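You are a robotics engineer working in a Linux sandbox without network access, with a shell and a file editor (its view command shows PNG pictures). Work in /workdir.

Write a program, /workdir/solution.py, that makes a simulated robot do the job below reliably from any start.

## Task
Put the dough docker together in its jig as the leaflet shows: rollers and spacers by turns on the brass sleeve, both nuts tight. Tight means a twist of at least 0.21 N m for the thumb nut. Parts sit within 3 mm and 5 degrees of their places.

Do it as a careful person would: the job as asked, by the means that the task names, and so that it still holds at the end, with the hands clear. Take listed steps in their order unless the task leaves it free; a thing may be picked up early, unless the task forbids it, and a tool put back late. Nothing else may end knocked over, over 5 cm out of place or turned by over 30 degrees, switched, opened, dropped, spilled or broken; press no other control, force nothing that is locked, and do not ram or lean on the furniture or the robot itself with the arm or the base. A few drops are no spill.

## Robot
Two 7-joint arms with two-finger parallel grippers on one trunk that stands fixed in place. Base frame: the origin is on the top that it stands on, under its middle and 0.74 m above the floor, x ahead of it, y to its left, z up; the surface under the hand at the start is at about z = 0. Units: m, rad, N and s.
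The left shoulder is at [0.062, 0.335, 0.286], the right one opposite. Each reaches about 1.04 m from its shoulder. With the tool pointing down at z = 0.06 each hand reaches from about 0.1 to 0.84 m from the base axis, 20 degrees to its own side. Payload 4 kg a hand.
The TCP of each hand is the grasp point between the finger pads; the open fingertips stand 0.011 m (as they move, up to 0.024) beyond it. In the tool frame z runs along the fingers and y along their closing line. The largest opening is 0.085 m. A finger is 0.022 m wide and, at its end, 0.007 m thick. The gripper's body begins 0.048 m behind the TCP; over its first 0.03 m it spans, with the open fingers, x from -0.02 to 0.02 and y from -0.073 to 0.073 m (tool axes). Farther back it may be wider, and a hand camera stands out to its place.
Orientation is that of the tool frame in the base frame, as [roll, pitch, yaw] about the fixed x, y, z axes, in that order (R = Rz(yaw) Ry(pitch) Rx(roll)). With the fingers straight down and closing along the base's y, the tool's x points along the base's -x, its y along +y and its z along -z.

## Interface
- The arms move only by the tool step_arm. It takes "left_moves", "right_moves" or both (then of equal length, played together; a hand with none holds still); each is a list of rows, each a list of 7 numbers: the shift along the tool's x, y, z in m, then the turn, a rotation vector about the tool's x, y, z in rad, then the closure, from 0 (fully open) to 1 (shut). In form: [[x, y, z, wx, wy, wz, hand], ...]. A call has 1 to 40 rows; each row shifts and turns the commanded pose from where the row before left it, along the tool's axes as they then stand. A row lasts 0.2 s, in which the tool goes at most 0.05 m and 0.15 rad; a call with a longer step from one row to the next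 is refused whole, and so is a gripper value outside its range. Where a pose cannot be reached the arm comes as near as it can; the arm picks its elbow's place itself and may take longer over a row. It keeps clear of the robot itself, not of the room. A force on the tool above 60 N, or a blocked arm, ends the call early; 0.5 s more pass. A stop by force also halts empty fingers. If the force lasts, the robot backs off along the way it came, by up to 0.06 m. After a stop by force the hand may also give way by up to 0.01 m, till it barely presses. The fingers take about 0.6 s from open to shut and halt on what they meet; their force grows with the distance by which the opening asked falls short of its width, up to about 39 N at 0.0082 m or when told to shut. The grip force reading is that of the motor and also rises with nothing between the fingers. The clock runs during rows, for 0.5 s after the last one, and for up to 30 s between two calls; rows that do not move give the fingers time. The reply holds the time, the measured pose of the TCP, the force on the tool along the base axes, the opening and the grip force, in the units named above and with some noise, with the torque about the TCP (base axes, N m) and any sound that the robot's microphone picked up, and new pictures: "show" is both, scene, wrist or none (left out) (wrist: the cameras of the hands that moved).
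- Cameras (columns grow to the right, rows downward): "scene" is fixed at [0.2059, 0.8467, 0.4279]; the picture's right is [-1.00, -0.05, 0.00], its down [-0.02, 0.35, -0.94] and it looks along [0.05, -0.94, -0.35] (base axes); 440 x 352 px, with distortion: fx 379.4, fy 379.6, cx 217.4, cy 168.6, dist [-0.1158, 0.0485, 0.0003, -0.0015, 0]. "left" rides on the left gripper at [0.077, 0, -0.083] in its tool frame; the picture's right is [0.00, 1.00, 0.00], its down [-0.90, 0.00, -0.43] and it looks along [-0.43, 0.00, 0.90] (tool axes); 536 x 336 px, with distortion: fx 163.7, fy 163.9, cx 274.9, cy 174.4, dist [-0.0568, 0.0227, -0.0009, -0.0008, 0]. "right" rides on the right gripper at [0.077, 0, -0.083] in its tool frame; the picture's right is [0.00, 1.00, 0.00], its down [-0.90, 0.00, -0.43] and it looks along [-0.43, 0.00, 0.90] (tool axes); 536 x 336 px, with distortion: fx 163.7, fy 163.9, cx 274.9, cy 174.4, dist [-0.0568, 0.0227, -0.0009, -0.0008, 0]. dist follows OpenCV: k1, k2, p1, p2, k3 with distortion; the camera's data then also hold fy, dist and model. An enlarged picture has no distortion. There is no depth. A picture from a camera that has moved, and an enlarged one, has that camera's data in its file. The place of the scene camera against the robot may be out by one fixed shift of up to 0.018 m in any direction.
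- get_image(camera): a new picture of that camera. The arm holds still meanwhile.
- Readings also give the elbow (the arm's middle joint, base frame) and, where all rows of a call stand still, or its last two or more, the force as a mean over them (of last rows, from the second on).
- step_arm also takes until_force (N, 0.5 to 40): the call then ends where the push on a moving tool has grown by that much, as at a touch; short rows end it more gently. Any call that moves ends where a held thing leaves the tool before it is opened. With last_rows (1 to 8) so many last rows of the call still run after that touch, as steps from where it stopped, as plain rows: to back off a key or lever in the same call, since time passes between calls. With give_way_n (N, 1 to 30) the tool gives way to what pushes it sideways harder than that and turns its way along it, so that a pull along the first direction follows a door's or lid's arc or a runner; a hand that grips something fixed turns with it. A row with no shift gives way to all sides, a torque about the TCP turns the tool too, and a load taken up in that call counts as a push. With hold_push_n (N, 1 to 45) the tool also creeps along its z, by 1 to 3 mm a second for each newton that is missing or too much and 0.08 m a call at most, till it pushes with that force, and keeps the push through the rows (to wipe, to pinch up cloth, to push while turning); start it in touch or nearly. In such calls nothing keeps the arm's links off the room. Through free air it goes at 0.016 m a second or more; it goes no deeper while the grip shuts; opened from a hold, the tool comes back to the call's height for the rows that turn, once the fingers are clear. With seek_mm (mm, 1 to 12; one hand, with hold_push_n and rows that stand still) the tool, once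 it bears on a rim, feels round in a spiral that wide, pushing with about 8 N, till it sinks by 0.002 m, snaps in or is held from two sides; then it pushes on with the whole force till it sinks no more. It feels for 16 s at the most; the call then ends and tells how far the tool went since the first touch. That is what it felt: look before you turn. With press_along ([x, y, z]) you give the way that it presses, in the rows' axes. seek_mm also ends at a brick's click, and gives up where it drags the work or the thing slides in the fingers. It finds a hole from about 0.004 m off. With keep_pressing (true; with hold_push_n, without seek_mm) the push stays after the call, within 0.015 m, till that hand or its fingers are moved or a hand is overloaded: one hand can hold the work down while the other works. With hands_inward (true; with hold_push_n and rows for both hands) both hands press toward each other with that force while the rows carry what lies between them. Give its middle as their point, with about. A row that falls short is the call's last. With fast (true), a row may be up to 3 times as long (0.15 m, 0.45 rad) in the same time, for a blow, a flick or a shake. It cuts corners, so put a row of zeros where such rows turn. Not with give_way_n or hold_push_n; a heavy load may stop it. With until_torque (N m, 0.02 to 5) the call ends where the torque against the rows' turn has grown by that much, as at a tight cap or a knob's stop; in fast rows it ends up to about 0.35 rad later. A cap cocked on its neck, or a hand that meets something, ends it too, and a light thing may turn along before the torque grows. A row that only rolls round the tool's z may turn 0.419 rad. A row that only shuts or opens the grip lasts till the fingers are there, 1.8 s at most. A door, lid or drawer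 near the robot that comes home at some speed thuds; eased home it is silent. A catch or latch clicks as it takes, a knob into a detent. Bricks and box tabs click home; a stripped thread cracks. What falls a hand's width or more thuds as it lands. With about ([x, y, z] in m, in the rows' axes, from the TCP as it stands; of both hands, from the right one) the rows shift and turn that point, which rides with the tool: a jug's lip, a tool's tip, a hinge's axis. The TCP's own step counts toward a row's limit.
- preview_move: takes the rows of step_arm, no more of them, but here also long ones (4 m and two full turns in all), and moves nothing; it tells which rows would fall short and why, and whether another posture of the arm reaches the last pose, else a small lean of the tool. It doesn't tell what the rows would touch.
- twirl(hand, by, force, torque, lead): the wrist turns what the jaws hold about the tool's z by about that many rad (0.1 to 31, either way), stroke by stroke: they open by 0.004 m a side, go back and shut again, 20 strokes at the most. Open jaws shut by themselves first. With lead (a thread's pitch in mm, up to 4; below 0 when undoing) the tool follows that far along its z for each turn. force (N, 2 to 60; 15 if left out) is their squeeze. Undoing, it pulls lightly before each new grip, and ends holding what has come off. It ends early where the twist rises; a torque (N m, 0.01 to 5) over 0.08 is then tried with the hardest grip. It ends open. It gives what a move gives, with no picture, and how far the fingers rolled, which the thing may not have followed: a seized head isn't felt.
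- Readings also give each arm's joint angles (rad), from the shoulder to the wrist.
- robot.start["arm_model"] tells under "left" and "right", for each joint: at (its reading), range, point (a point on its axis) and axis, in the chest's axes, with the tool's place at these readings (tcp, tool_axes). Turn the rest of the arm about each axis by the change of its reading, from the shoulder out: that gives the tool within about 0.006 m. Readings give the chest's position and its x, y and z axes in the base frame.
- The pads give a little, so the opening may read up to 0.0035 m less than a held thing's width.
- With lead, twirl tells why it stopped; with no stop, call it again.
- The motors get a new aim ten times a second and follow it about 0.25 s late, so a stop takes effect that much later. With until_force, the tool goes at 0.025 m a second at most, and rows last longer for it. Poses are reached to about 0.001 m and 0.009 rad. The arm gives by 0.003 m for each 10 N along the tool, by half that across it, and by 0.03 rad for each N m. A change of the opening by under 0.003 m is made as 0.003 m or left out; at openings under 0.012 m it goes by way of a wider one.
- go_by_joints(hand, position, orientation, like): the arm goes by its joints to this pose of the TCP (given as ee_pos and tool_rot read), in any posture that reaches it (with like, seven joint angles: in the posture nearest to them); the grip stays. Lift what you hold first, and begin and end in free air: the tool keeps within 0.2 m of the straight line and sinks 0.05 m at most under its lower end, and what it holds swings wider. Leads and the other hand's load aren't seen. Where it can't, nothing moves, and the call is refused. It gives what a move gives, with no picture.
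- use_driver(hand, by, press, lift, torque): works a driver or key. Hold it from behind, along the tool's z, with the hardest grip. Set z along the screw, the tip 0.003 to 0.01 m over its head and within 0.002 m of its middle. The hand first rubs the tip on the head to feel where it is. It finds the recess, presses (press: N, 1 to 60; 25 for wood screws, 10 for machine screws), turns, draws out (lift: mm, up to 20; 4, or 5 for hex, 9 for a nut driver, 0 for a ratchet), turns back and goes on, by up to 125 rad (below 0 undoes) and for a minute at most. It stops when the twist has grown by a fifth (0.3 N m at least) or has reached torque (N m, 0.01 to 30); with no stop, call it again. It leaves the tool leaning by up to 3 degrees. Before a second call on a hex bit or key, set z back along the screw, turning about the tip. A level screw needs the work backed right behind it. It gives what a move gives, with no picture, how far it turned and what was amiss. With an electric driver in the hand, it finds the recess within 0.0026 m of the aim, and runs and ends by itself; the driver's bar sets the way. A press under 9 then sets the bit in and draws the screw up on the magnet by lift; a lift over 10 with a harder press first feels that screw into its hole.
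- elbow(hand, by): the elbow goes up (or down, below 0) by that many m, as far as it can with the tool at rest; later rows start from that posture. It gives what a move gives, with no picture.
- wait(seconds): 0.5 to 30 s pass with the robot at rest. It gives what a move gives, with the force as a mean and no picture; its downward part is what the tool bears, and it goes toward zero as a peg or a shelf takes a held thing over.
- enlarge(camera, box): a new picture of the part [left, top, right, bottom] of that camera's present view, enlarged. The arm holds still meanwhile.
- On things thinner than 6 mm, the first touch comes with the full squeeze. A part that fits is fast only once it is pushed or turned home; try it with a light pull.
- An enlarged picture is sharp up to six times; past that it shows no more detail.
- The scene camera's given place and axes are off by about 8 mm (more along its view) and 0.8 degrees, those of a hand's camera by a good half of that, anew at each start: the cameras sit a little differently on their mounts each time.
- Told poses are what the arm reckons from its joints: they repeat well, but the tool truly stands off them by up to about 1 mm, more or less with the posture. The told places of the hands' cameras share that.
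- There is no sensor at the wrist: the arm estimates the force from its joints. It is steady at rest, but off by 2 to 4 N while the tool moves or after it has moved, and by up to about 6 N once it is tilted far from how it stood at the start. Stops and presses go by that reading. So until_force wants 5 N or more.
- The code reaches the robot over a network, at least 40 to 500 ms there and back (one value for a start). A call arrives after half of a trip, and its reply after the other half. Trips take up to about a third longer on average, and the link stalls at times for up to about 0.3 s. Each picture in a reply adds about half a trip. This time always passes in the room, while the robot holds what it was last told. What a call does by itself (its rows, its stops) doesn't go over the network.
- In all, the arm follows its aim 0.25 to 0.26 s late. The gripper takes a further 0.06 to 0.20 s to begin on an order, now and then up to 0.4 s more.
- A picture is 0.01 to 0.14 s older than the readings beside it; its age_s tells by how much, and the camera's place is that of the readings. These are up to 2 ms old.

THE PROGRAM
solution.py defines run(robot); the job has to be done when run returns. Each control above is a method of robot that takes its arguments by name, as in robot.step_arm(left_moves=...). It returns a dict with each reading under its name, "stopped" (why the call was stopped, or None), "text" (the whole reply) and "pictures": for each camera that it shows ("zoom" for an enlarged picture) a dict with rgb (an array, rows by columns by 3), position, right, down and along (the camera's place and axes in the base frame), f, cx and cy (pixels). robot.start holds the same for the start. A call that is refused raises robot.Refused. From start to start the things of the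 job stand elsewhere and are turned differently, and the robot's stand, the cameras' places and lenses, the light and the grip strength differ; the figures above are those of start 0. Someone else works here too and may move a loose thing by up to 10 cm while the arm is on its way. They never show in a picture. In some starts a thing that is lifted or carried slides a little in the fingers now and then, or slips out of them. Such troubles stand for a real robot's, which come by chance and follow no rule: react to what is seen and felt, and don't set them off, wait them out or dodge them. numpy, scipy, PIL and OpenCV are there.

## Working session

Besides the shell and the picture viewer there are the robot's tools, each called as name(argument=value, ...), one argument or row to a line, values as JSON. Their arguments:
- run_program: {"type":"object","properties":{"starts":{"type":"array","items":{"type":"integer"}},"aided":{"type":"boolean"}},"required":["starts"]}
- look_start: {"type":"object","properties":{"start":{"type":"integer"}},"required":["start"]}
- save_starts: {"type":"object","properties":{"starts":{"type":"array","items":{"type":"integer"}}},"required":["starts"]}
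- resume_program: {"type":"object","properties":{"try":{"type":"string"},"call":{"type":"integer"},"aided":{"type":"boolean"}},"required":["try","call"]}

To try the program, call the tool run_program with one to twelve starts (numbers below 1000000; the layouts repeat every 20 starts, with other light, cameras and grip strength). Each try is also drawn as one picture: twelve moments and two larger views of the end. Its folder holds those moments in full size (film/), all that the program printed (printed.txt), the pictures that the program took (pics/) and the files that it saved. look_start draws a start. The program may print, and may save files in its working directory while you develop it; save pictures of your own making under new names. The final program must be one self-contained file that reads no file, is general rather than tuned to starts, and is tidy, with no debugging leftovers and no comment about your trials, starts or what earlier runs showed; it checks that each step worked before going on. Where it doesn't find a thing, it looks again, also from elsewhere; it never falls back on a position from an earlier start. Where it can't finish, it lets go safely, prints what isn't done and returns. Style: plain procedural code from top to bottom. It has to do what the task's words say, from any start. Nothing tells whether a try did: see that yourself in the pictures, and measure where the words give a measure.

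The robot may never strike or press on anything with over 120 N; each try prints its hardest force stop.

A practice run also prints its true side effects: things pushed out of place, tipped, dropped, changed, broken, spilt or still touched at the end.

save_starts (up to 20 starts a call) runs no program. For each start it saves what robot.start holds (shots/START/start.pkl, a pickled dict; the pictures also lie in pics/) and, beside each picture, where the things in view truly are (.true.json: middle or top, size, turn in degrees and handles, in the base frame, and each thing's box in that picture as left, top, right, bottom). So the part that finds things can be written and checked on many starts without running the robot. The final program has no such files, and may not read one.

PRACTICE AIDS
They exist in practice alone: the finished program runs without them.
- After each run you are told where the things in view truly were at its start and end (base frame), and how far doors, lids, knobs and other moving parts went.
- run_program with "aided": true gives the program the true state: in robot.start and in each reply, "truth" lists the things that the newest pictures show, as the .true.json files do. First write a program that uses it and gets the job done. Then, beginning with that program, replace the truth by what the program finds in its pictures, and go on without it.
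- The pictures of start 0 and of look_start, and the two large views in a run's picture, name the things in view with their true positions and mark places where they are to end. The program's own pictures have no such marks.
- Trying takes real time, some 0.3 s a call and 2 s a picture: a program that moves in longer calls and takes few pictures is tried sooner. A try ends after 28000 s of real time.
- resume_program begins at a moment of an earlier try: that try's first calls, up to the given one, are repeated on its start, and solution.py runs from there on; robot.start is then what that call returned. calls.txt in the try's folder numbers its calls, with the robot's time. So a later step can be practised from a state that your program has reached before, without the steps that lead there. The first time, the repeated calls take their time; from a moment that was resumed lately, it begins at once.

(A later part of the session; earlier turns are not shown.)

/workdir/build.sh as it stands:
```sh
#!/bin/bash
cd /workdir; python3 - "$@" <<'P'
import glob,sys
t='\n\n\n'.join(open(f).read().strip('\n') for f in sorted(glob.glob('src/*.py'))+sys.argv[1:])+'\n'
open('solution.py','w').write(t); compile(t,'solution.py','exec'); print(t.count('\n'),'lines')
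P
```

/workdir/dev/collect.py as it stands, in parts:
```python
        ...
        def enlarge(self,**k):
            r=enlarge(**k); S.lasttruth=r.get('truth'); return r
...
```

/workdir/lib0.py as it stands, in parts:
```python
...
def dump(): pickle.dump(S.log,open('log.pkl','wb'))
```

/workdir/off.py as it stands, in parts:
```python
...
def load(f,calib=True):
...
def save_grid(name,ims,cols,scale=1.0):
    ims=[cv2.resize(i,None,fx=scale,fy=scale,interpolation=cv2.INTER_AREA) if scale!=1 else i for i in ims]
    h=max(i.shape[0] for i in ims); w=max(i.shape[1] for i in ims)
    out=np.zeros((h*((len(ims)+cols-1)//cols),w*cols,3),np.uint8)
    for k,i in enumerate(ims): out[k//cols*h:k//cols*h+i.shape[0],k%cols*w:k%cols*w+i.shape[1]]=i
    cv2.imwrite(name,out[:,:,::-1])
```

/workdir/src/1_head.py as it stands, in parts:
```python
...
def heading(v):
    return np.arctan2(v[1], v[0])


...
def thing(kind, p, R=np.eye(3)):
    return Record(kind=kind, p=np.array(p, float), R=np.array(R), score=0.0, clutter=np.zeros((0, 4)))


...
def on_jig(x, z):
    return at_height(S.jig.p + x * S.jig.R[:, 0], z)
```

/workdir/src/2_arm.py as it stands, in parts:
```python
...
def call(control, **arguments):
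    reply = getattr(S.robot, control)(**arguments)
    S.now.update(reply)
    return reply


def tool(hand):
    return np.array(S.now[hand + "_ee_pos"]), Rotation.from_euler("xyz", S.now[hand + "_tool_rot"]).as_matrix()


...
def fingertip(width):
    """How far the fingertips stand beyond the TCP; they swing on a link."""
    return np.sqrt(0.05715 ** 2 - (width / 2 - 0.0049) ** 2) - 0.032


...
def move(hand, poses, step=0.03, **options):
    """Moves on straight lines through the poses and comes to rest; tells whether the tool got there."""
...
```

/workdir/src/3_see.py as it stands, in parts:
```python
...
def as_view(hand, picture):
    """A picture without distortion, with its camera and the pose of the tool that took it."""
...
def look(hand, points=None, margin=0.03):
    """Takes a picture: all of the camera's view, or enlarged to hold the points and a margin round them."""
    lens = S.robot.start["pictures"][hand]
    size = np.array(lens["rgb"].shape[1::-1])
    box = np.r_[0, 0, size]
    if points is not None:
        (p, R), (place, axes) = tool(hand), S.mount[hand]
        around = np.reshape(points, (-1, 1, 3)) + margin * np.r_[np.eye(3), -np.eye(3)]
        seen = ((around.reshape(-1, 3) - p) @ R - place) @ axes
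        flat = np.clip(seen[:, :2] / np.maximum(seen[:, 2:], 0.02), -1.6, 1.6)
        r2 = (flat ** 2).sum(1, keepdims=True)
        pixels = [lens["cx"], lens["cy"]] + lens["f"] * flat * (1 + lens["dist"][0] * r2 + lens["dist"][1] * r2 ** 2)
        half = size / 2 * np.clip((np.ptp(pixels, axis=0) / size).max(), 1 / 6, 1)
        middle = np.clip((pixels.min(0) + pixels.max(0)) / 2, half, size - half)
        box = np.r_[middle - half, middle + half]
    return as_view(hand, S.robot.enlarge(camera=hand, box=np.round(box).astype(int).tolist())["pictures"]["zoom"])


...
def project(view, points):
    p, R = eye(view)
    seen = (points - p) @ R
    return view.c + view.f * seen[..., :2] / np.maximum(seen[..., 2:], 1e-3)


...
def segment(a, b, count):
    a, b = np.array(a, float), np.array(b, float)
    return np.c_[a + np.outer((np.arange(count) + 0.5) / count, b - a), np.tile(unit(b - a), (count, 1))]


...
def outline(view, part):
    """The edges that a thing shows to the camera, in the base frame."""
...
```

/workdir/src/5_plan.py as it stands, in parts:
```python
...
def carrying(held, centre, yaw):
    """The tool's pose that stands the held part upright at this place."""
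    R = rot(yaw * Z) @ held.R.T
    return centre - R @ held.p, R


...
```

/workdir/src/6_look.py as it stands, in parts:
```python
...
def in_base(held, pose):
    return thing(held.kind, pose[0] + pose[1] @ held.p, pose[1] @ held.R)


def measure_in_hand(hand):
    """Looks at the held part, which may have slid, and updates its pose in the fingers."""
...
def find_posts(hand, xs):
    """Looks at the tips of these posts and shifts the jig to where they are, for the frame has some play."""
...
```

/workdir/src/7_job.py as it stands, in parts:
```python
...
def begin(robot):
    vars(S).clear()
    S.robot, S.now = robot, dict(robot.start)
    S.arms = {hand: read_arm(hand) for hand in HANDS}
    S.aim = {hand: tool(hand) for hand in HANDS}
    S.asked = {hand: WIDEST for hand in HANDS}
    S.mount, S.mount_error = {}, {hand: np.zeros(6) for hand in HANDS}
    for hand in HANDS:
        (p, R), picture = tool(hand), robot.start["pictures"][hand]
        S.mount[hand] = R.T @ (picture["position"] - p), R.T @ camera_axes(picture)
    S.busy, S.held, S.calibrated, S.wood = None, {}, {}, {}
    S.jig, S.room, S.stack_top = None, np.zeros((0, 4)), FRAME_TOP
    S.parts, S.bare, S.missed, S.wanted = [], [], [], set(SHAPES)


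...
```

resume_program(
  try="016_start41",
  call=684,
  aided=true,
)

```text
start 41: the program ran to its end; ended at 1111 s after 9 calls; force stops 0; side effects: none; picture: runs/017_start41/film.png
truly, at the start (base frame, m): brass sleeve middle [0.466, -0.305, 0.054], turned -86.0 degrees; wooden grip middle [0.443, -0.085, 0.046], turned 96.0 degrees; pin roller middle [0.252, 0.247, 0.005], turned 63.0 degrees; pin roller middle [0.218, 0.123, 0.005], turned -97.0 degrees; pin roller middle [0.391, 0.273, 0.005], turned -170.0 degrees; pin roller middle [0.377, 0.091, 0.005], turned 146.0 degrees; pin roller middle [0.489, 0.121, 0.005], turned 152.0 degrees; green spacer middle [0.302, 0.07, 0.005], turned 40.0 degrees; green spacer middle [0.274, -0.067, 0.005], turned -49.0 degrees; green spacer middle [0.263, -0.207, 0.005], turned -161.0 degrees; green spacer middle [0.21, -0.196, 0.005], turned 105.0 degrees; side plate middle [0.389, -0.355, 0.021], turned -86.0 degrees; thumb nut middle [0.16, -0.129, 0.007], turned 17.0 degrees; thumb nut middle [0.321, -0.426, 0.015], turned -31.0 degrees; docker leaflet middle [0.67, 0.112, 0.133], turned -92.0 degrees; blue parts board middle [0.389, -0.355, 0.015], turned -86.0 degrees
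truly, at the end (base frame, m): brass sleeve middle [0.36, -0.056, 0.063], turned -44.0 degrees; wooden grip middle [0.359, -0.165, 0.063], turned 77.0 degrees; pin roller middle [0.36, -0.055, 0.081], turned 45.0 degrees; pin roller middle [0.36, -0.056, 0.062], turned -150.0 degrees; pin roller middle [0.36, -0.056, 0.101], turned 180.0 degrees; pin roller middle [0.36, -0.056, 0.022], turned 117.0 degrees; pin roller middle [0.36, -0.055, 0.042], turned 134.0 degrees; green spacer middle [0.36, -0.056, 0.091], turned -32.0 degrees; green spacer middle [0.36, -0.056, 0.032], turned -85.0 degrees; green spacer middle [0.361, -0.056, 0.052], turned 137.0 degrees; green spacer middle [0.359, -0.055, 0.071], turned -159.0 degrees; side plate middle [0.36, -0.11, 0.111], turned -90.0 degrees; thumb nut middle [0.361, -0.056, 0.121], turned -23.0 degrees; thumb nut middle [0.321, -0.426, 0.015], turned -31.0 degrees; docker frame middle [0.36, -0.111, 0.069], turned -91.0 degrees; blue parts board middle [0.389, -0.355, 0.015], turned -86.0 degrees
['stopped', 'text', 'clock', 'left_ee_pos', 'left_tool_rot', 'left_wrist_force', 'left_mean force', 'left_moment', 'left_gripper_width', 'left_grip_force', 'left_joint angles', 'left_elbow', 'right_ee_pos', 'right_tool_rot', 'right_wrist_force', 'right_mean force', 'right_moment', 'right_gripper_width', 'right_grip_force', 'right_joint angles', 'right_elbow', 'chest position', 'chest axes', 'fingers rolled', 'strokes', 'truth', 'pictures', 'arm_model']
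start 1072.2 [0.3601, -0.0561, 0.1431] yaw -2.236 j7 -2.412 Mz 0.07 w 0.0451 0.0 the twist at the wrist rose to the torque asked for ['fingers rolled: 2.094', 'strokes: 3']
   nut [{'name': 'thumb nut', 'centre': [0.359, -0.056, 0.121], 'size': [0.03, 0.03, 0.014], 'yaw': -16.0, 'tilt': 0, 'foot_top_z': [0.114, 0.128]}, {'name': 'thumb nut', 'centre': [0.321, -0.426, 0.015], 'size': [0.03, 0.03, 0.014], 'yaw': -31.0, 'tilt': 0, 'foot_top_z': [0.008, 0.022]}]
wait 1073.3 [0.3601, -0.0561, 0.143] yaw -2.236 j7 -2.412 Mz 0.07 w 0.0451 0.1 None []
wait3 1076.8 [0.3601, -0.0561, 0.143] yaw -2.236 j7 -2.412 Mz 0.07 w 0.0451 0.0 None []
wait3 1080.4 [0.3601, -0.0561, 0.143] yaw -2.236 j7 -2.412 Mz 0.07 w 0.0451 0.1 None []
wait3 1084.0 [0.3601, -0.0561, 0.143] yaw -2.236 j7 -2.412 Mz 0.08 w 0.0451 0.1 None []
twirl0.45 1096.0 [0.3602, -0.0562, 0.1428] yaw -2.381 j7 -2.538 Mz -0.02 w 0.042 0.0 the twist at the wrist rose to the torque asked for ['fingers rolled: 0.035', 'strokes: 2']
   nut [{'name': 'thumb nut', 'centre': [0.361, -0.056, 0.121], 'size': [0.03, 0.03, 0.014], 'yaw': -23.0, 'tilt': 0, 'foot_top_z': [0.114, 0.128]}, {'name': 'thumb nut', 'centre': [0.321, -0.426, 0.015], 'size': [0.03, 0.03, 0.014], 'yaw': -31.0, 'tilt': 0, 'foot_top_z': [0.008, 0.022]}]
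twirl0.60 1111.0 [0.3601, -0.0561, 0.1433] yaw -2.845 j7 -2.908 Mz 0.2 w 0.042 0.1 None ['fingers rolled: 1.501', 'strokes: 2']
   nut [{'name': 'thumb nut', 'centre': [0.361, -0.056, 0.121], 'size': [0.03, 0.03, 0.014], 'yaw': -23.0, 'tilt': 0, 'foot_top_z': [0.114, 0.128]}, {'name': 'thumb nut', 'centre': [0.321, -0.426, 0.015], 'size': [0.03, 0.03, 0.014], 'yaw': -31.0, 'tilt': 0, 'foot_top_z': [0.008, 0.022]}]
```

```bash
cd /workdir
cat > solution.py <<'E'
import numpy as np
H='right'
def nut(robot):
    r=robot.enlarge(camera=H,box=[200,130,340,240])
    return [t['yaw'] for t in r['truth'] if 'nut' in t['name'] and t['centre'][2]>.1]
def run(robot):
    def row(a,c,n=1):
        return robot.step_arm(right_moves=[[0,0,0,0,0,a/n,c]]*n+[[0,0,0,0,0,0,c]]*3)
    def show(tag,r,pic=False):
        w=robot.wait(seconds=0.5)
        print(tag,'j7',r[H+'_joint angles'][6],'Mz',r[H+'_moment'][2],w[H+'_moment'][2],'w',r[H+'_gripper_width'],r[H+'_grip_force'],r['stopped'] or '',nut(robot) if pic else '')
    show('back',row(-2.0,.5,8))
    for k in range(4): show('idle',row(.1,.5))
    show('back',row(-.4,.5,2)); show('idle',row(.03,.5))
    show('shut',row(0,1),True)
    for k in range(30): show('t%d'%k,row(.035,1),k%2)
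    show('open',row(0,.5),True)
    for k in range(3): show('idle',row(.035,.5))
E
```

```text
(no output)
```

resume_program(
  try="016_start41",
  call=684,
  aided=true,
)

```text
start 41: the program ran to its end; ended at 1177 s after 101 calls; force stops 0; side effects: none; picture: runs/018_start41/film.png
truly, at the start (base frame, m): brass sleeve middle [0.466, -0.305, 0.054], turned -86.0 degrees; wooden grip middle [0.443, -0.085, 0.046], turned 96.0 degrees; pin roller middle [0.252, 0.247, 0.005], turned 63.0 degrees; pin roller middle [0.218, 0.123, 0.005], turned -97.0 degrees; pin roller middle [0.391, 0.273, 0.005], turned -170.0 degrees; pin roller middle [0.377, 0.091, 0.005], turned 146.0 degrees; pin roller middle [0.489, 0.121, 0.005], turned 152.0 degrees; green spacer middle [0.302, 0.07, 0.005], turned 40.0 degrees; green spacer middle [0.274, -0.067, 0.005], turned -49.0 degrees; green spacer middle [0.263, -0.207, 0.005], turned -161.0 degrees; green spacer middle [0.21, -0.196, 0.005], turned 105.0 degrees; side plate middle [0.389, -0.355, 0.021], turned -86.0 degrees; thumb nut middle [0.16, -0.129, 0.007], turned 17.0 degrees; thumb nut middle [0.321, -0.426, 0.015], turned -31.0 degrees; docker leaflet middle [0.67, 0.112, 0.133], turned -92.0 degrees; blue parts board middle [0.389, -0.355, 0.015], turned -86.0 degrees
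truly, at the end (base frame, m): wooden grip middle [0.359, -0.165, 0.063], turned 77.0 degrees; pin roller middle [0.36, -0.055, 0.081], turned 45.0 degrees; pin roller middle [0.36, -0.055, 0.062], turned -150.0 degrees; pin roller middle [0.36, -0.056, 0.101], turned 180.0 degrees; pin roller middle [0.36, -0.056, 0.022], turned 117.0 degrees; pin roller middle [0.36, -0.055, 0.042], turned 134.0 degrees; green spacer middle [0.36, -0.056, 0.091], turned -32.0 degrees; green spacer middle [0.36, -0.056, 0.032], turned -85.0 degrees; green spacer middle [0.361, -0.056, 0.052], turned 137.0 degrees; green spacer middle [0.36, -0.055, 0.071], turned -159.0 degrees; side plate middle [0.36, -0.11, 0.111], turned -90.0 degrees; thumb nut middle [0.361, -0.056, 0.121], turned -24.0 degrees; thumb nut middle [0.321, -0.426, 0.015], turned -31.0 degrees; docker frame middle [0.36, -0.111, 0.069], turned -91.0 degrees; blue parts board middle [0.389, -0.355, 0.015], turned -86.0 degrees; docker leaflet middle [0.67, 0.112, 0.133], turned -92.0 degrees
back j7 -1.143 Mz 0.05 0.05 w 0.042 0.0  
idle j7 -1.225 Mz 0.13 0.14 w 0.042 0.1  
idle j7 -1.311 Mz 0.12 0.12 w 0.042 0.0  
idle j7 -1.393 Mz 0.12 0.12 w 0.042 0.1  
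idle j7 -1.478 Mz 0.05 0.05 w 0.042 0.1  
back j7 -1.134 Mz 0.14 0.14 w 0.042 0.0  
idle j7 -1.159 Mz 0.11 0.11 w 0.042 0.1  
shut j7 -1.159 Mz 0.11 0.08 w 0.03 29.3  [-16.0]
t0 j7 -1.187 Mz 0.03 0.0 w 0.03 30.1  
t1 j7 -1.215 Mz 0.27 0.24 w 0.03 29.8  [-17.0]
t2 j7 -1.248 Mz 0.04 0.07 w 0.03 29.9  
t3 j7 -1.276 Mz 0.08 0.15 w 0.0295 29.5  [-17.0]
t4 j7 -1.309 Mz 0.15 0.15 w 0.0295 30.0  
t5 j7 -1.339 Mz 0.04 0.04 w 0.0295 29.9  [-17.0]
t6 j7 -1.368 Mz -0.05 -0.04 w 0.0293 30.0  
t7 j7 -1.395 Mz 0.03 0.03 w 0.0293 29.6  [-17.0]
t8 j7 -1.428 Mz 0.06 0.08 w 0.0288 29.9  
t9 j7 -1.457 Mz -0.09 -0.08 w 0.0283 29.8  [-17.0]
t10 j7 -1.484 Mz 0.11 0.14 w 0.0281 30.0  
t11 j7 -1.51 Mz 0.18 0.17 w 0.0276 30.0  [-17.0]
t12 j7 -1.532 Mz 0.4 0.43 w 0.0281 29.3  
t13 j7 -1.562 Mz 0.62 0.61 w 0.0281 30.0  [-19.0]
t14 j7 -1.593 Mz 0.53 0.43 w 0.0281 29.5  
t15 j7 -1.621 Mz 0.57 0.49 w 0.0281 30.0  [-22.0]
t16 j7 -1.651 Mz 0.46 0.38 w 0.0283 30.4  
t17 j7 -1.682 Mz 0.27 0.2 w 0.0288 29.7  [-23.0]
t18 j7 -1.712 Mz 0.34 0.26 w 0.0288 30.1  
t19 j7 -1.742 Mz 0.38 0.32 w 0.0293 29.8  [-23.0]
t20 j7 -1.77 Mz 0.33 0.27 w 0.0293 30.0  
t21 j7 -1.801 Mz 0.47 0.43 w 0.0295 30.1  [-24.0]
t22 j7 -1.833 Mz 0.34 0.3 w 0.0295 30.2  
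t23 j7 -1.857 Mz 0.4 0.36 w 0.0295 29.6  [-24.0]
t24 j7 -1.887 Mz 0.38 0.34 w 0.03 29.5  
t25 j7 -1.923 Mz 0.22 0.21 w 0.03 29.5  [-24.0]
t26 j7 -1.951 Mz 0.15 0.14 w 0.03 29.5  
t27 j7 -1.983 Mz 0.29 0.28 w 0.03 29.5  [-24.0]
t28 j7 -2.014 Mz 0.22 0.22 w 0.03 29.7  
t29 j7 -2.042 Mz 0.15 0.13 w 0.0295 29.6  [-24.0]
open j7 -2.047 Mz 0.02 0.02 w 0.0428 0.1  [-24.0]
idle j7 -2.073 Mz 0.1 0.1 w 0.0428 0.1  
idle j7 -2.124 Mz 0.02 0.02 w 0.0428 0.0  
idle j7 -2.155 Mz -0.08 -0.08 w 0.0428 0.0
```

```bash
cd /workdir; cat > solution.py <<'E'
import numpy as np
H='right'
def show(tag,r):
    print(tag,round(r['clock'],1),r[H+'_ee_pos'],'rot',r[H+'_tool_rot'],'q',r[H+'_joint angles'],'w',r[H+'_gripper_width'],r['stopped'],[l for l in r['text'].split('\n') if l and not l.startswith(('left','right','chest','clock'))],[k for k in r if not k.startswith(('left','right','chest'))])
def nut(robot):
    r=robot.enlarge(camera=H,box=[200,130,340,240])
    print('nut',[t['yaw'] for t in r['truth'] if 'nut' in t['name'] and t['centre'][2]>.1])
def run(robot):
    for k in range(2):
        show('twirl',robot.twirl(hand=H,by=1.6,force=15,torque=.42,lead=1.25)); nut(robot)
    print(robot.preview_move(right_moves=[[0,0,0,0,0,.1,.5]]*30)['text'])
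    show('roll',robot.step_arm(right_moves=[[0,0,0,0,0,.1,.5]]*30))
    show('roll',robot.step_arm(right_moves=[[0,0,0,0,0,.1,.5]]*30))
    show('roll',robot.step_arm(right_moves=[[0,0,0,0,0,.1,.5]]*30))
    show('zero',robot.step_arm(right_moves=[[0,0,0,0,0,0,.5]]*3))
    show('lift',robot.step_arm(right_moves=[[0,0,-.02,0,0,0,.5]]*3))
    show('back',robot.step_arm(right_moves=[[0,0,0,0,0,-.1,.5]]*5))
    show('lift',robot.step_arm(right_moves=[[0,0,-.02,0,0,0,.5]]*3))
E
```

```text
(no output)
```

resume_program(
  try="016_start41",
  call=684,
  aided=true,
)

```text
start 41: the program ran to its end; ended at 1106 s after 12 calls; force stops 0; side effects: none; picture: runs/019_start41/film.png
truly, at the start (base frame, m): brass sleeve middle [0.466, -0.305, 0.054], turned -86.0 degrees; wooden grip middle [0.443, -0.085, 0.046], turned 96.0 degrees; pin roller middle [0.252, 0.247, 0.005], turned 63.0 degrees; pin roller middle [0.218, 0.123, 0.005], turned -97.0 degrees; pin roller middle [0.391, 0.273, 0.005], turned -170.0 degrees; pin roller middle [0.377, 0.091, 0.005], turned 146.0 degrees; pin roller middle [0.489, 0.121, 0.005], turned 152.0 degrees; green spacer middle [0.302, 0.07, 0.005], turned 40.0 degrees; green spacer middle [0.274, -0.067, 0.005], turned -49.0 degrees; green spacer middle [0.263, -0.207, 0.005], turned -161.0 degrees; green spacer middle [0.21, -0.196, 0.005], turned 105.0 degrees; side plate middle [0.389, -0.355, 0.021], turned -86.0 degrees; thumb nut middle [0.16, -0.129, 0.007], turned 17.0 degrees; thumb nut middle [0.321, -0.426, 0.015], turned -31.0 degrees; docker leaflet middle [0.67, 0.112, 0.133], turned -92.0 degrees; blue parts board middle [0.389, -0.355, 0.015], turned -86.0 degrees
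truly, at the end (base frame, m): wooden grip middle [0.359, -0.165, 0.063], turned 77.0 degrees; pin roller middle [0.36, -0.055, 0.081], turned 45.0 degrees; pin roller middle [0.36, -0.056, 0.062], turned -150.0 degrees; pin roller middle [0.36, -0.056, 0.101], turned 180.0 degrees; pin roller middle [0.36, -0.056, 0.022], turned 117.0 degrees; pin roller middle [0.361, -0.055, 0.042], turned 134.0 degrees; green spacer middle [0.36, -0.056, 0.091], turned -32.0 degrees; green spacer middle [0.36, -0.056, 0.032], turned -85.0 degrees; green spacer middle [0.361, -0.056, 0.052], turned 137.0 degrees; green spacer middle [0.36, -0.055, 0.071], turned -159.0 degrees; side plate middle [0.36, -0.11, 0.111], turned -90.0 degrees; thumb nut middle [0.361, -0.056, 0.121], turned -22.0 degrees; thumb nut middle [0.321, -0.426, 0.015], turned -31.0 degrees; docker frame middle [0.36, -0.111, 0.069], turned -91.0 degrees; blue parts board middle [0.389, -0.355, 0.015], turned -86.0 degrees; docker leaflet middle [0.67, 0.112, 0.133], turned -92.0 degrees
twirl 1084.2 [0.3602, -0.0561, 0.1431] rot [3.135, 0.012, -2.373] q [1.381, 0.559, 0.941, 1.925, -0.572, 0.937, -2.532] w 0.042 the twist at the wrist rose to the torque asked for ['fingers rolled: 0.035', 'strokes: 2', 'stopped: the twist at the wrist rose to the torque asked for'] ['stopped', 'text', 'clock', 'fingers rolled', 'strokes', 'truth', 'pictures']
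nut [-22.0]
twirl 1095.8 [0.3602, -0.056, 0.1429] rot [3.138, 0.012, -2.391] q [1.384, 0.56, 0.944, 1.925, -0.572, 0.937, -2.552] w 0.0424 the twist at the wrist rose to the torque asked for ['fingers rolled: 0.017', 'strokes: 2', 'stopped: the twist at the wrist rose to the torque asked for'] ['stopped', 'text', 'clock', 'fingers rolled', 'strokes', 'truth', 'pictures']
nut [-22.0]
right hand would fall short: row 13, 14, 15, 16, 17, 18, 19, 20, 21, 22, 23, 24, 25, 26, 27, 28, 29, 30 (row 13: joint 6, 7 at its end (1 is at the shoulder); short by 0.001 m and 0.087 rad; another posture of the arm reaches the last pose)
roll 1099.3 [0.3599, -0.0566, 0.1426] rot [3.128, 0.0, 2.676] q [1.471, 1.492, 2.119, 1.932, -1.293, 2.047, -3.06] w 0.0424 None [] ['stopped', 'text', 'clock', 'truth', 'pictures']
roll 1100.0 [0.3602, -0.0571, 0.1429] rot [3.126, -0.002, 2.667] q [1.47, 1.491, 2.117, 1.932, -1.293, 2.047, -3.067] w 0.0424 None [] ['stopped', 'text', 'clock', 'truth', 'pictures']
roll 1100.8 [0.3596, -0.0584, 0.1429] rot [3.126, -0.002, 2.667] q [1.47, 1.491, 2.119, 1.937, -1.29, 2.046, -3.061] w 0.0424 None [] ['stopped', 'text', 'clock', 'truth', 'pictures']
zero 1101.9 [0.3597, -0.0583, 0.1429] rot [3.126, -0.002, 2.667] q [1.47, 1.491, 2.119, 1.936, -1.29, 2.047, -3.061] w 0.0424 None [] ['stopped', 'text', 'clock', 'truth', 'pictures']
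lift 1103.1 [0.3595, -0.0616, 0.1927] rot [3.115, -0.005, 2.672] q [1.47, 1.37, 2.154, 1.876, -1.192, 2.051, -3.058] w 0.0424 None [] ['stopped', 'text', 'clock', 'truth', 'pictures']
back 1104.7 [0.3592, -0.0615, 0.1925] rot [3.121, 0.009, -3.112] q [1.566, 1.175, 1.944, 1.878, -1.093, 1.778, -2.676] w 0.0424 None [] ['stopped', 'text', 'clock', 'truth', 'pictures']
lift 1105.8 [0.3586, -0.0626, 0.2523] rot [3.121, 0.009, -3.113] q [1.59, 1.037, 1.97, 1.766, -0.976, 1.803, -2.756] w 0.0424 None [] ['stopped', 'text', 'clock', 'truth', 'pictures']
```

```bash
cd /workdir; cat off.py; grep -n -E "calib|in hand|post|lowered|SET" runs/016_start41/log.txt | cut -c1-150 | head -90
```

```text
import glob,pickle,sys,os,time
import numpy as np, cv2
G={}
def load_src():
    t='\n\n'.join(open(f).read() for f in sorted(glob.glob('/workdir/src/*.py')))
    exec(compile(t,'src','exec'),globals())
load_src()
KINDS={'brass sleeve':'sleeve','wooden grip':'grip','pin roller':'roller','green spacer':'spacer','side plate':'plate','thumb nut':'nut'}
def surveys(): return sorted(glob.glob('/workdir/runs/01[45]_start*/survey.pkl'),key=lambda f:f.split('start')[1])
def load(f,calib=True):
    d=pickle.load(open(f,'rb')); vars(S).clear()
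    S.mount=d['mount']; S.mount_error={h:(e.copy() if calib else e*0) for h,e in d['err'].items()}
    S.jig=thing('jig',*d['jig']); S.parts=[]; S.room=np.zeros((0,4)); S.stack_top=FRAME_TOP; S.held={}; S.arms={h:Record(**a) for h,a in d['arms'].items()}; S.placed=[]; S.wood={}; S.cleared=[]
    views=[]; truth=[]
    for v in d['views']:
        r=Record(**v); r.tone=np.log(r.rgb.astype(np.float32)+25); r.tensors={}; views.append(r)
        for t in v['truth']:
            if not any(o['name']==t['name'] and o['centre']==t['centre'] for o in truth): truth.append(t)
    return views,truth
def save_grid(name,ims,cols,scale=1.0):
    ims=[cv2.resize(i,None,fx=scale,fy=scale,interpolation=cv2.INTER_AREA) if scale!=1 else i for i in ims]
    h=max(i.shape[0] for i in ims); w=max(i.shape[1] for i in ims)
    out=np.zeros((h*((len(ims)+cols-1)//cols),w*cols,3),np.uint8)
    for k,i in enumerate(ims): out[k//cols*h:k//cols*h+i.shape[0],k%cols*w:k%cols*w+i.shape[1]]=i
    cv2.imwrite(name,out[:,:,::-1])
3:68 calib right [360.2, -109.4, -0.1] [2.36, -2.16, -4.32, -0.35, 0.48, -0.1] 0.81
4:106 calib left [360.4, -112.1, 0.1] [-0.08, -0.6, 0.25, -0.11, -0.05, -0.01] 0.82
9:145   in hand [-0.2, 0.1, -0.2] [0.0, 0.2, -0.0] stay/slid 0.87 0.85 w 0.0137
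10:145   post [0.3, -0.2] [0.74]
11:152   lowered True  16.2 [0.6, -0.1, -1.6] False
12:156   on post sleeve -2.5 0.62
15:182   in hand [-1.0, 0.1, 1.0] [0.0, -0.1, -0.2] stay/slid 0.77 0.77 w 0.0548
16:182   post [0.5, 0.1] [0.83]
17:188   lowered True  60.4 [0.7, -0.1, 1.3] False
18:194   on post roller -2.3 0.62
21:229   in hand [-0.5, 0.1, 1.2] [-0.0, -0.2, -0.0] stay/slid 0.8 0.8 w 0.0271
22:229   post [-0.5, 0.4] [0.76]
23:235   lowered True  55.5 [1.3, 0.5, 2.9] False
24:242   on post spacer -2.8 0.64
27:269   in hand [-1.0, 0.1, 1.3] [-0.1, -0.1, -0.1] stay/slid 0.81 0.81 w 0.0548
28:269   post [-0.2, -0.2] [0.77]
29:275   lowered True  60.3 [0.7, 0.0, 0.7] False
30:282   on post roller -3.6 0.59
33:314   in hand [0.1, 0.1, 0.8] [-0.0, 0.0, -0.0] stay/slid 0.81 0.81 w 0.0271
34:314   post [0.3, 0.1] [0.77]
35:320   lowered True  54.4 [-0.5, 0.6, 1.6] False
36:329   on post spacer -1.0 0.64
39:355   in hand [-0.7, 0.1, 1.5] [-0.0, -0.1, 0.1] stay/slid 0.83 0.83 w 0.0548
40:355   post [-0.4, 0.3] [0.82]
41:361   lowered True  60.3 [0.5, -1.1, 0.7] False
42:368   on post roller -3.1 0.63
45:403   in hand [-1.2, -2.1, 0.4] [-0.0, -0.1, 0.0] stay/slid 0.81 0.35 w 0.0281
46:403   post [0.4, 0.3] [0.82]
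47:409   in hand [0.1, -0.1, -0.1] [0.0, -0.1, 0.0] stay/slid 0.81 0.81 w 0.0281
48:409   post [0.2, 0.2] [0.83]
49:415   in hand [0.0, 0.0, -0.1] [0.1, -0.1, 0.0] stay/slid 0.82 0.82 w 0.0281
50:415   post [0.2, 0.0] [0.83]
51:421   in hand [-0.0, 0.0, -0.0] [0.1, -0.1, 0.0] stay/slid 0.82 0.82 w 0.0276
52:421   post [-0.4, 0.1] [0.83]
53:426   lowered False  144.3 [2.1, -2.1, -0.3] False
54:432   in hand [0.1, 0.0, -0.2] [0.1, -0.0, 0.0] stay/slid 0.84 0.84 w 0.0276
55:438   SET DOWN
59:462   in hand [2.2, -1.3, -1.3] [0.0, -0.0, -0.0] stay/slid 0.4 0.38 w 0.0264
60:462   post [0.2, -0.4] [0.85]
61:469   in hand [-1.4, -0.8, 1.5] [0.0, -0.2, 0.0] stay/slid 0.71 0.71 w 0.0264
62:469   post [-0.2, 0.0] [0.79]
63:475   in hand [-0.2, -0.1, 0.2] [0.1, -0.1, 0.0] stay/slid 0.74 0.75 w 0.0264
64:475   post [-0.2, -0.1] [0.81]
65:482   in hand [0.2, 0.0, -0.5] [0.1, -0.3, 0.0] stay/slid 0.75 0.76 w 0.0268
66:482   post [0.3, -0.4] [0.81]
67:486   lowered False  144.9 [1.9, -0.8, 0.5] False
68:492   in hand [-0.1, 0.0, 0.1] [0.1, -0.3, 0.0] stay/slid 0.76 0.77 w 0.0268
69:498   SET DOWN
72:524   in hand [2.5, -1.5, -2.0] [0.0, 0.1, -0.0] stay/slid 0.51 0.41 w 0.0271
73:524   post [-0.2, 0.1] [0.86]
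74:531   in hand [-2.3, -0.7, 3.1] [0.1, 0.4, -0.0] stay/slid 0.73 0.73 w 0.0268
75:531   post [0.1, -0.4] [0.82]
76:537   in hand [-0.1, -0.1, 0.0] [0.1, -0.2, -0.0] stay/slid 0.74 0.75 w 0.0268
77:537   post [0.0, 0.0] [0.82]
78:543   in hand [-0.1, -0.0, -0.1] [0.1, -0.1, -0.0] stay/slid 0.74 0.76 w 0.0268
79:543   post [-0.1, 0.0] [0.81]
80:549   lowered False  144.1 [1.3, 0.4, 2.4] False
81:555   in hand [0.1, 0.0, -0.2] [0.1, -0.1, -0.0] stay/slid 0.78 0.8 w 0.0268
82:561   SET DOWN
86:599   in hand [1.7, -1.3, -3.1] [0.0, 0.3, -0.0] stay/slid 0.48 0.36 w 0.0271
87:599   post [0.3, -0.3] [0.76]
88:605   in hand [-3.1, -0.8, 3.7] [0.1, 5.6, 0.0] stay/slid 0.39 0.8 w 0.0268
89:605   post [0.0, 0.3] [0.74]
90:612   in hand [0.5, -0.0, -0.7] [0.0, -1.0, -0.0] stay/slid 0.8 0.83 w 0.0268
91:612   post [-0.6, -0.3] [0.87]
92:618   lowered True  66.3 [2.1, -1.4, 0.2] False
93:624   on post spacer -1.5 0.66
96:661   in hand [-1.2, 0.1, 1.6] [-0.1, -0.0, 0.0] stay/slid 0.82 0.82 w 0.0548
97:661   post [0.1, -1.1] [0.76]
98:667   lowered True  76.2 [0.1, -0.6, 0.2] False
99:670   on post roller -1.7 0.67
109:727   in hand [-0.7, 0.1, 0.8] [-0.0, -0.0, -0.0] stay/slid 0.83 0.83 w 0.0281
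110:727   post [0.2, 0.0] [0.76]
111:732   lowered True  86.9 [1.1, 0.8, 1.8] False
112:736   on post spacer -1.5 0.66
115:763   in hand [-1.3, 0.1, 1.2] [-0.0, -0.2, -0.0] stay/slid 0.83 0.82 w 0.0548
116:763   post [-0.4, -0.0] [0.8]
117:768   lowered True  96.5 [0.7, 0.2, 1.6] False
118:772   on post roller -2.2 0.72
121:795   in hand [-0.9, 0.2, 1.5] [0.1, 0.0, -0.0] stay/slid 0.77 0.76 w 0.0268
122:795   post [-0.8, 0.0] [0.78]
123:803   lowered True  16.9 [1.3, 0.2, 0.4] False
124:807   on post grip -1.2 0.66
127:834   in hand [-1.1, 0.3, 0.9] [-0.0, -0.3, 0.1] stay/slid 0.85 0.85 w 0.0319
128:834   post [0.9, 0.2] [0.84, 0.28]
129:838   lowered True  108.8 [1.1, 0.4, -0.1] False
130:842   on post plate -1.9 0.62
133:870   in hand [-0.6, 0.1, 0.3] [0.0, 0.2, -0.0] stay/slid 0.66 0.66 w 0.03
134:870   post [0.8, 0.4] [0.72]
135:873   lowered True  121.6 [0.9, 1.1, 2.4] True
```

```bash
cd /workdir; cat >> off.py <<'E'
def V(v):
    r=Record(**v); r.tone=np.log(r.rgb.astype(np.float32)+25); r.tensors={}; return r
def load_dump(run):
    d=pickle.load(open(f'/workdir/runs/{run}/dump.pkl','rb')); vars(S).clear()
    S.mount=d['mount']; S.mount_error={h:e.copy() for h,e in d['err'].items()}
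    S.calibrated={h:thing('jig',*j) for h,j in d['jigs'].items()}; S.jig=list(S.calibrated.values())[0]
    S.parts=[]; S.room=d['room']; S.stack_top=FRAME_TOP; S.held={}; S.arms={h:Record(**a) for h,a in d['arms'].items()}; S.wood={}; S.bare=[]; S.busy=None
    return d
def draw(v,things,im=None,col=(255,0,0)):
    im=v.rgb.copy() if im is None else im
    for t in things:
        pts=outline(v,t)[0] if not isinstance(t,np.ndarray) else t
        for u in project(v,pts):
            if abs(u).max()<2000: cv2.circle(im,tuple(np.round(u*16).astype(int).tolist()),12,col,-1,cv2.LINE_AA,4)
    return im
mm=lambda v: np.round(np.asarray(v)*1e3,1).tolist()
E
cat > t1.py <<'E'
from off import *
d=load_dump('016_start41')
for c in d['calib']:
    print(c[0]['hand'],[(round(np.degrees(heading(-v['tool'][1][:,0]))),round(np.degrees(np.arccos(-v['tool'][1][2,2]))),mm(v['tool'][0])) for v in c])
ims=[]
def fing(v,w):
    p,R=v.tool; t=fingertip(w); P=[]
    for s in (1,-1):
        P+=[segment([-.011,s*w/2,t],[.011,s*w/2,t],12),segment([.011,s*w/2,t],[.011,s*w/2,t-.0375],12),segment([-.011,s*w/2,t],[-.011,s*w/2,t-.0375],12),segment([.011,s*w/2,t],[.011,s*(w/2+.007),t],6)]
    return p+np.vstack(P)[:,:3]@R.T
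for i in (2,6):
    v,k,p,R=d['hand'][i]; v=V(v); print(v.hand,k)
    ims.append(draw(v,[fing(v,.0278)]))
for h in HANDS:
    v=[V(x) for pr in d['pairs'] for x in pr if x['hand']==h]+[V(x) for x in d['tiles'] if x['hand']==h]
    print(h,len(v),[round(x.f) for x in v])
v=V(d['pairs'][0][0]); ims.append(draw(v,[fing(v,.0851)]))
save_grid('a.png',ims,2)
E
python3 t1.py
```

```text
right [(-68, 0, [375.1, -148.5, 214.6]), (-135, 26, [345.2, -125.2, 200.2]), (-135, 0, [331.7, -139.6, 214.8]), (135, 0, [332.2, -83.3, 214.8])]
left [(45, 0, [386.8, -81.7, 214.6]), (113, 26, [351.2, -93.7, 199.8]), (112, 0, [343.5, -75.3, 214.7]), (-158, 0, [325.0, -128.8, 214.8])]
right spacer
left spacer
right 22 [156, 156, 156, 156, 570, 570, 387, 396, 432, 387, 417, 376, 381, 370, 373, 384, 373, 387, 449, 432, 373, 339]
left 17 [156, 156, 156, 156, 156, 156, 156, 156, 398, 398, 402, 416, 373, 535, 436, 373, 390]
```

View /workdir/a.png

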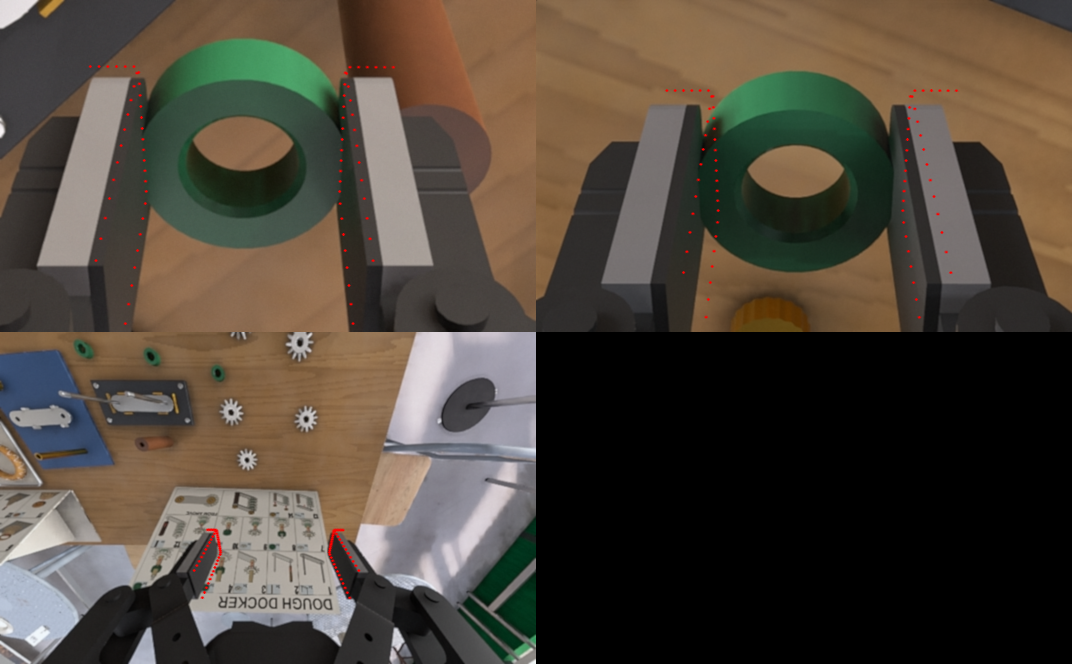

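```bash
cd /workdir; awk '$2>400 && $2<428' runs/016_start41/calls.txt | tr '\n' ';'; echo; awk '$2>604 && $2<622' runs/016_start41/calls.txt | tr '\n' ';'; cat > t1.py <<'E'
from off import *
d=load_dump('016_start41')
v,k,p,R=d['hand'][2]; v=V(v)
im=cv2.resize(v.rgb[60:336,0:200],None,fx=3,fy=3,interpolation=cv2.INTER_CUBIC)
v2=V(d['pairs'][0][0]); im2=cv2.resize(v2.rgb[180:290,150:230],None,fx=7.5,fy=7.5,interpolation=cv2.INTER_CUBIC)
save_grid('a.png',[im,im2],2,0.8)
E
python3 t1.py
```

```text
277 401.1 s go_by_joints;278 401.2 s preview_move;279 403.1 s step_arm;280 403.2 s enlarge;281 403.4 s enlarge;282 404.8 s step_arm;283 406.6 s step_arm;284 407.8 s step_arm;285 407.8 s preview_move;286 409.0 s step_arm;287 409.3 s enlarge;288 409.5 s enlarge;289 410.9 s step_arm;290 412.7 s step_arm;291 413.8 s step_arm;292 413.9 s preview_move;293 415.1 s step_arm;294 415.1 s enlarge;295 415.3 s enlarge;296 416.8 s step_arm;297 418.6 s step_arm;298 419.7 s step_arm;299 419.8 s preview_move;300 421.0 s step_arm;301 421.0 s enlarge;302 421.2 s enlarge;303 422.6 s step_arm;304 424.5 s step_arm;305 425.6 s step_arm;306 427.9 s step_arm;
451 604.1 s step_arm;452 604.1 s preview_move;453 605.3 s step_arm;454 605.3 s enlarge;455 605.6 s enlarge;456 607.0 s step_arm;457 609.5 s step_arm;458 610.8 s step_arm;459 610.9 s preview_move;460 612.1 s step_arm;461 612.1 s enlarge;462 612.3 s enlarge;463 613.8 s step_arm;464 617.6 s step_arm;465 619.1 s step_arm;466 620.5 s step_arm;
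```

View /workdir/a.png

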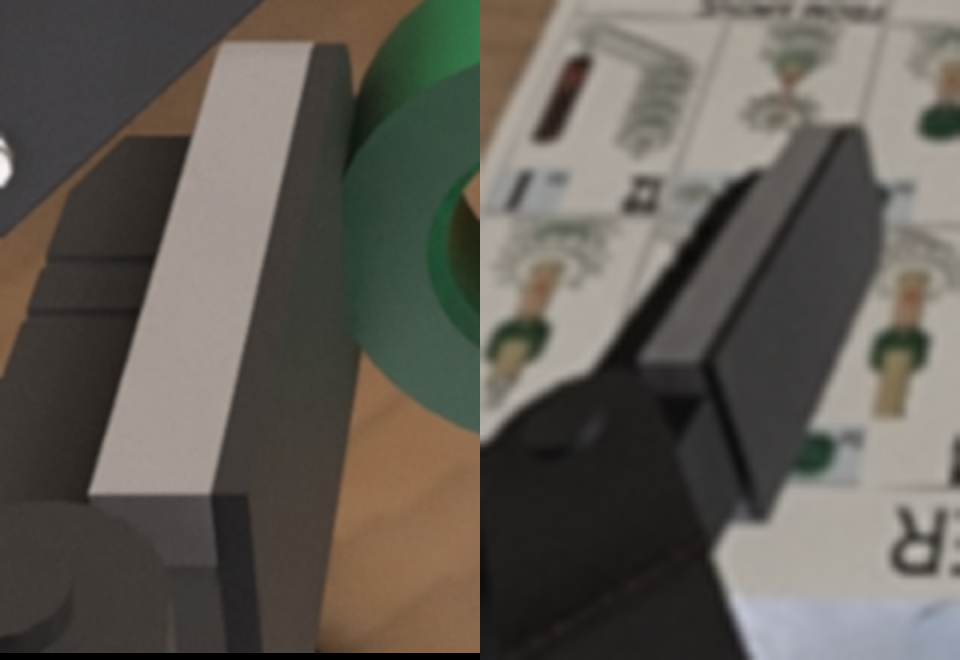

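```bash
cd /workdir; sed -i 's/    lens = S.robot.start\["pictures"\]\[hand\]/    lens = S.lenses[hand]/' src/3_see.py
python3 - <<'E'
import re
t=open('/workdir/src/7_job.py').read()
t=t.replace("    S.mount, S.mount_error = {}, {hand: np.zeros(6) for hand in HANDS}\n","    S.lenses, S.mount, S.mount_error = robot.start[\"pictures\"], {}, {hand: np.zeros(6) for hand in HANDS}\n")
open('/workdir/src/7_job.py','w').write(t)
E
ls runs/016_start41/pics | head -5; cat runs/016_start41/pics/000_left.json | head -c 600
cat > t2.py <<'E'
from off import *
import base64,json
d=load_dump('016_start41')
lens={h:json.load(open(f'runs/016_start41/pics/000_{h}.json')) for h in HANDS}
for h in lens: lens[h]={k:lens[h][k] for k in('f','cx','cy','dist')}
v,k,p,R=d['hand'][6]
blob=base64.b64encode(pickle.dumps(dict(mount=d['mount'],err=d['err'],jigs=d['jigs'],arms=d['arms'],lens=lens,held=(k,p,R)))).decode()
open('dev/exp.py','w').write('''
import pickle,base64
D=pickle.loads(base64.b64decode("%s"))
mm=lambda v: np.round(np.asarray(v)*1e3,1).tolist()
def run(robot):
    S.robot,S.now=robot,dict(robot.start); h='left'
    S.arms={k:Record(**a) for k,a in D['arms'].items()}; S.mount=D['mount']; S.mount_error=D['err']; S.lenses={k:dict(l,rgb=np.zeros((336,536,3))) for k,l in D['lens'].items()}
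    call('wait',seconds=.5)
    S.aim={k:tool(k) for k in HANDS}; S.asked={k:0.0 for k in HANDS}; S.asked['right']=WIDEST
    S.jig=thing('jig',*D['jigs'][h]); S.held={h:thing(*D['held'])}; S.busy=h
    yaw=heading((tool(h)[1]@S.held[h].R)[:,0])
    print('held0',mm(S.held[h].p)); measure_in_hand(h); print('held',mm(S.held[h].p),'jig',mm(S.jig.p)); find_posts(h,(POST_X,)); print('post',mm(on_jig(POST_X,0)))
    def show(tag):
        r=robot.enlarge(camera=h,box=[190,130,350,230])
        print(tag,'tool',mm(tool(h)[0]),'aim',mm(S.aim[h][0]),'part',mm(in_base(S.held[h],tool(h)).p),'F',S.now[h+'_wrist_force'],S.now['stopped'],[(t['name'],t['centre']) for t in r['truth'] if t['centre'][2]>.055])
    show('aside')
    move(h,[carrying(S.held[h],on_jig(POST_X,POST_TOP+.023),yaw)],step=.015); show('clear')
    move(h,[carrying(S.held[h],on_jig(POST_X,.08),yaw)],step=.02,until_force=8); show('down')
    move(h,[carrying(S.held[h],on_jig(POST_X,.08),yaw)],step=.02,until_force=8); show('down2')
'''%blob)
E
python3 t2.py && ./build.sh dev/exp.py
```

```text
000_left.json
000_left.png
000_right.json
000_right.png
000_scene.json
{"position": [0.4588, 0.0913, 0.3601], "right": [0.0002, 1.0, -0.0005], "down": [0.9028, 0.0001, 0.43], "along": [0.43, -0.0006, -0.9028], "f": 163.7, "cx": 274.9, "cy": 174.4, "fy": 163.9, "dist": [-0.0568, 0.0227, -0.0009, -0.0008, 0], "model": "radial", "age_s": 0.035}1359 lines
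```

resume_program(
  try="016_start41",
  call=279,
  aided=true,
)

```text
start 41: the program ran to its end; ended at 410 s after 10 calls; force stops 0; side effects: dk spacer3 is still touched; picture: runs/020_start41/film.png
truly, at the start (base frame, m): brass sleeve middle [0.466, -0.305, 0.054], turned -86.0 degrees; wooden grip middle [0.443, -0.085, 0.046], turned 96.0 degrees; pin roller middle [0.252, 0.247, 0.005], turned 63.0 degrees; pin roller middle [0.218, 0.123, 0.005], turned -97.0 degrees; pin roller middle [0.391, 0.273, 0.005], turned -170.0 degrees; pin roller middle [0.377, 0.091, 0.005], turned 146.0 degrees; pin roller middle [0.489, 0.121, 0.005], turned 152.0 degrees; green spacer middle [0.302, 0.07, 0.005], turned 40.0 degrees; green spacer middle [0.274, -0.067, 0.005], turned -49.0 degrees; green spacer middle [0.263, -0.207, 0.005], turned -161.0 degrees; green spacer middle [0.21, -0.196, 0.005], turned 105.0 degrees; side plate middle [0.389, -0.355, 0.021], turned -86.0 degrees; thumb nut middle [0.16, -0.129, 0.007], turned 17.0 degrees; thumb nut middle [0.321, -0.426, 0.015], turned -31.0 degrees; docker leaflet middle [0.67, 0.112, 0.133], turned -92.0 degrees; blue parts board middle [0.389, -0.355, 0.015], turned -86.0 degrees
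truly, at the end (base frame, m): brass sleeve middle [0.361, -0.055, 0.063], turned -43.0 degrees; wooden grip middle [0.443, -0.085, 0.046], turned 96.0 degrees; pin roller middle [0.252, 0.247, 0.005], turned 63.0 degrees; pin roller middle [0.36, -0.055, 0.062], turned -150.0 degrees; pin roller middle [0.391, 0.273, 0.005], turned -170.0 degrees; pin roller middle [0.36, -0.056, 0.022], turned 117.0 degrees; pin roller middle [0.36, -0.055, 0.042], turned 135.0 degrees; green spacer middle [0.302, 0.07, 0.005], turned 40.0 degrees; green spacer middle [0.36, -0.055, 0.032], turned -85.0 degrees; green spacer middle [0.361, -0.056, 0.052], turned 137.0 degrees; green spacer middle [0.361, -0.059, 0.114], turned 143.0 degrees; side plate middle [0.389, -0.355, 0.021], turned -86.0 degrees; thumb nut middle [0.16, -0.129, 0.007], turned 17.0 degrees; thumb nut middle [0.321, -0.426, 0.015], turned -31.0 degrees; docker frame middle [0.36, -0.11, 0.069], turned -91.0 degrees; blue parts board middle [0.389, -0.355, 0.015], turned -86.0 degrees
held0 [0.0, 0.0, 21.4]
held [-0.5, -1.8, 20.9] jig [360.5, -112.7, 0.1]
post [360.6, -56.7, 0.0]
aside tool [330.6, -69.1, 170.5] aim [330.6, -69.1, 170.5] part [329.4, -67.6, 149.6] F [0.6, -2.3, 1.6] None [('brass sleeve', [0.361, -0.055, 0.063]), ('pin roller', [0.36, -0.055, 0.062]), ('green spacer', [0.33, -0.07, 0.149]), ('docker frame', [0.36, -0.11, 0.069])]
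clear tool [362.0, -57.9, 169.4] aim [361.8, -58.1, 169.8] part [360.9, -56.6, 148.5] F [2.4, -1.0, 0.2] None [('brass sleeve', [0.361, -0.055, 0.063]), ('pin roller', [0.36, -0.055, 0.062]), ('green spacer', [0.361, -0.059, 0.148]), ('docker frame', [0.36, -0.11, 0.069])]
down tool [362.8, -57.9, 150.4] aim [362.8, -57.9, 150.4] part [361.7, -56.6, 129.5] F [0.4, -0.5, 1.0] stopped in row 2 (left hand): the force on the tool changed by as much as was asked; the commanded pose now lies on the row's line, as far along as the tool got [('brass sleeve', [0.361, -0.055, 0.063]), ('pin roller', [0.36, -0.055, 0.062]), ('green spacer', [0.362, -0.059, 0.129]), ('docker frame', [0.36, -0.11, 0.069])]
down2 tool [361.7, -58.0, 135.0] aim [361.7, -58.0, 135.0] part [360.6, -56.7, 114.1] F [0.8, -0.5, 3.2] stopped in row 2 (left hand): the force on the tool changed by as much as was asked; the commanded pose now lies on the row's line, as far along as the tool got [('brass sleeve', [0.361, -0.055, 0.063]), ('pin roller', [0.36, -0.055, 0.062]), ('green spacer', [0.361, -0.059, 0.114]), ('docker frame', [0.36, -0.11, 0.069])]
```

```bash
cd /workdir; ls runs/020_start41/pics; cat > t1.py <<'E'
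from off import *
import json
from PIL import Image
d=load_dump('016_start41'); S.jig=S.calibrated['left']
ims=[]
for f in sorted(glob.glob('runs/020_start41/pics/*zoom*.png'))[:4]:
    j=json.load(open(f[:-4]+'.json')); j['rgb']=np.array(Image.open(f).convert('RGB')); v=as_view('left',j)
    im=draw(v,[thing('post',[.3606,-.0567,POST_TOP])]); im=draw(v,[thing('post',[.3606,-.0541,POST_TOP])],im,(0,255,0)); ims.append(im)
save_grid('a.png',ims,2)
E
python3 t1.py
```

```text
320_zoom.json
320_zoom.png
321_zoom.json
321_zoom.png
322_zoom.json
322_zoom.png
324_zoom.json
324_zoom.png
326_zoom.json
326_zoom.png
328_zoom.json
328_zoom.png
```

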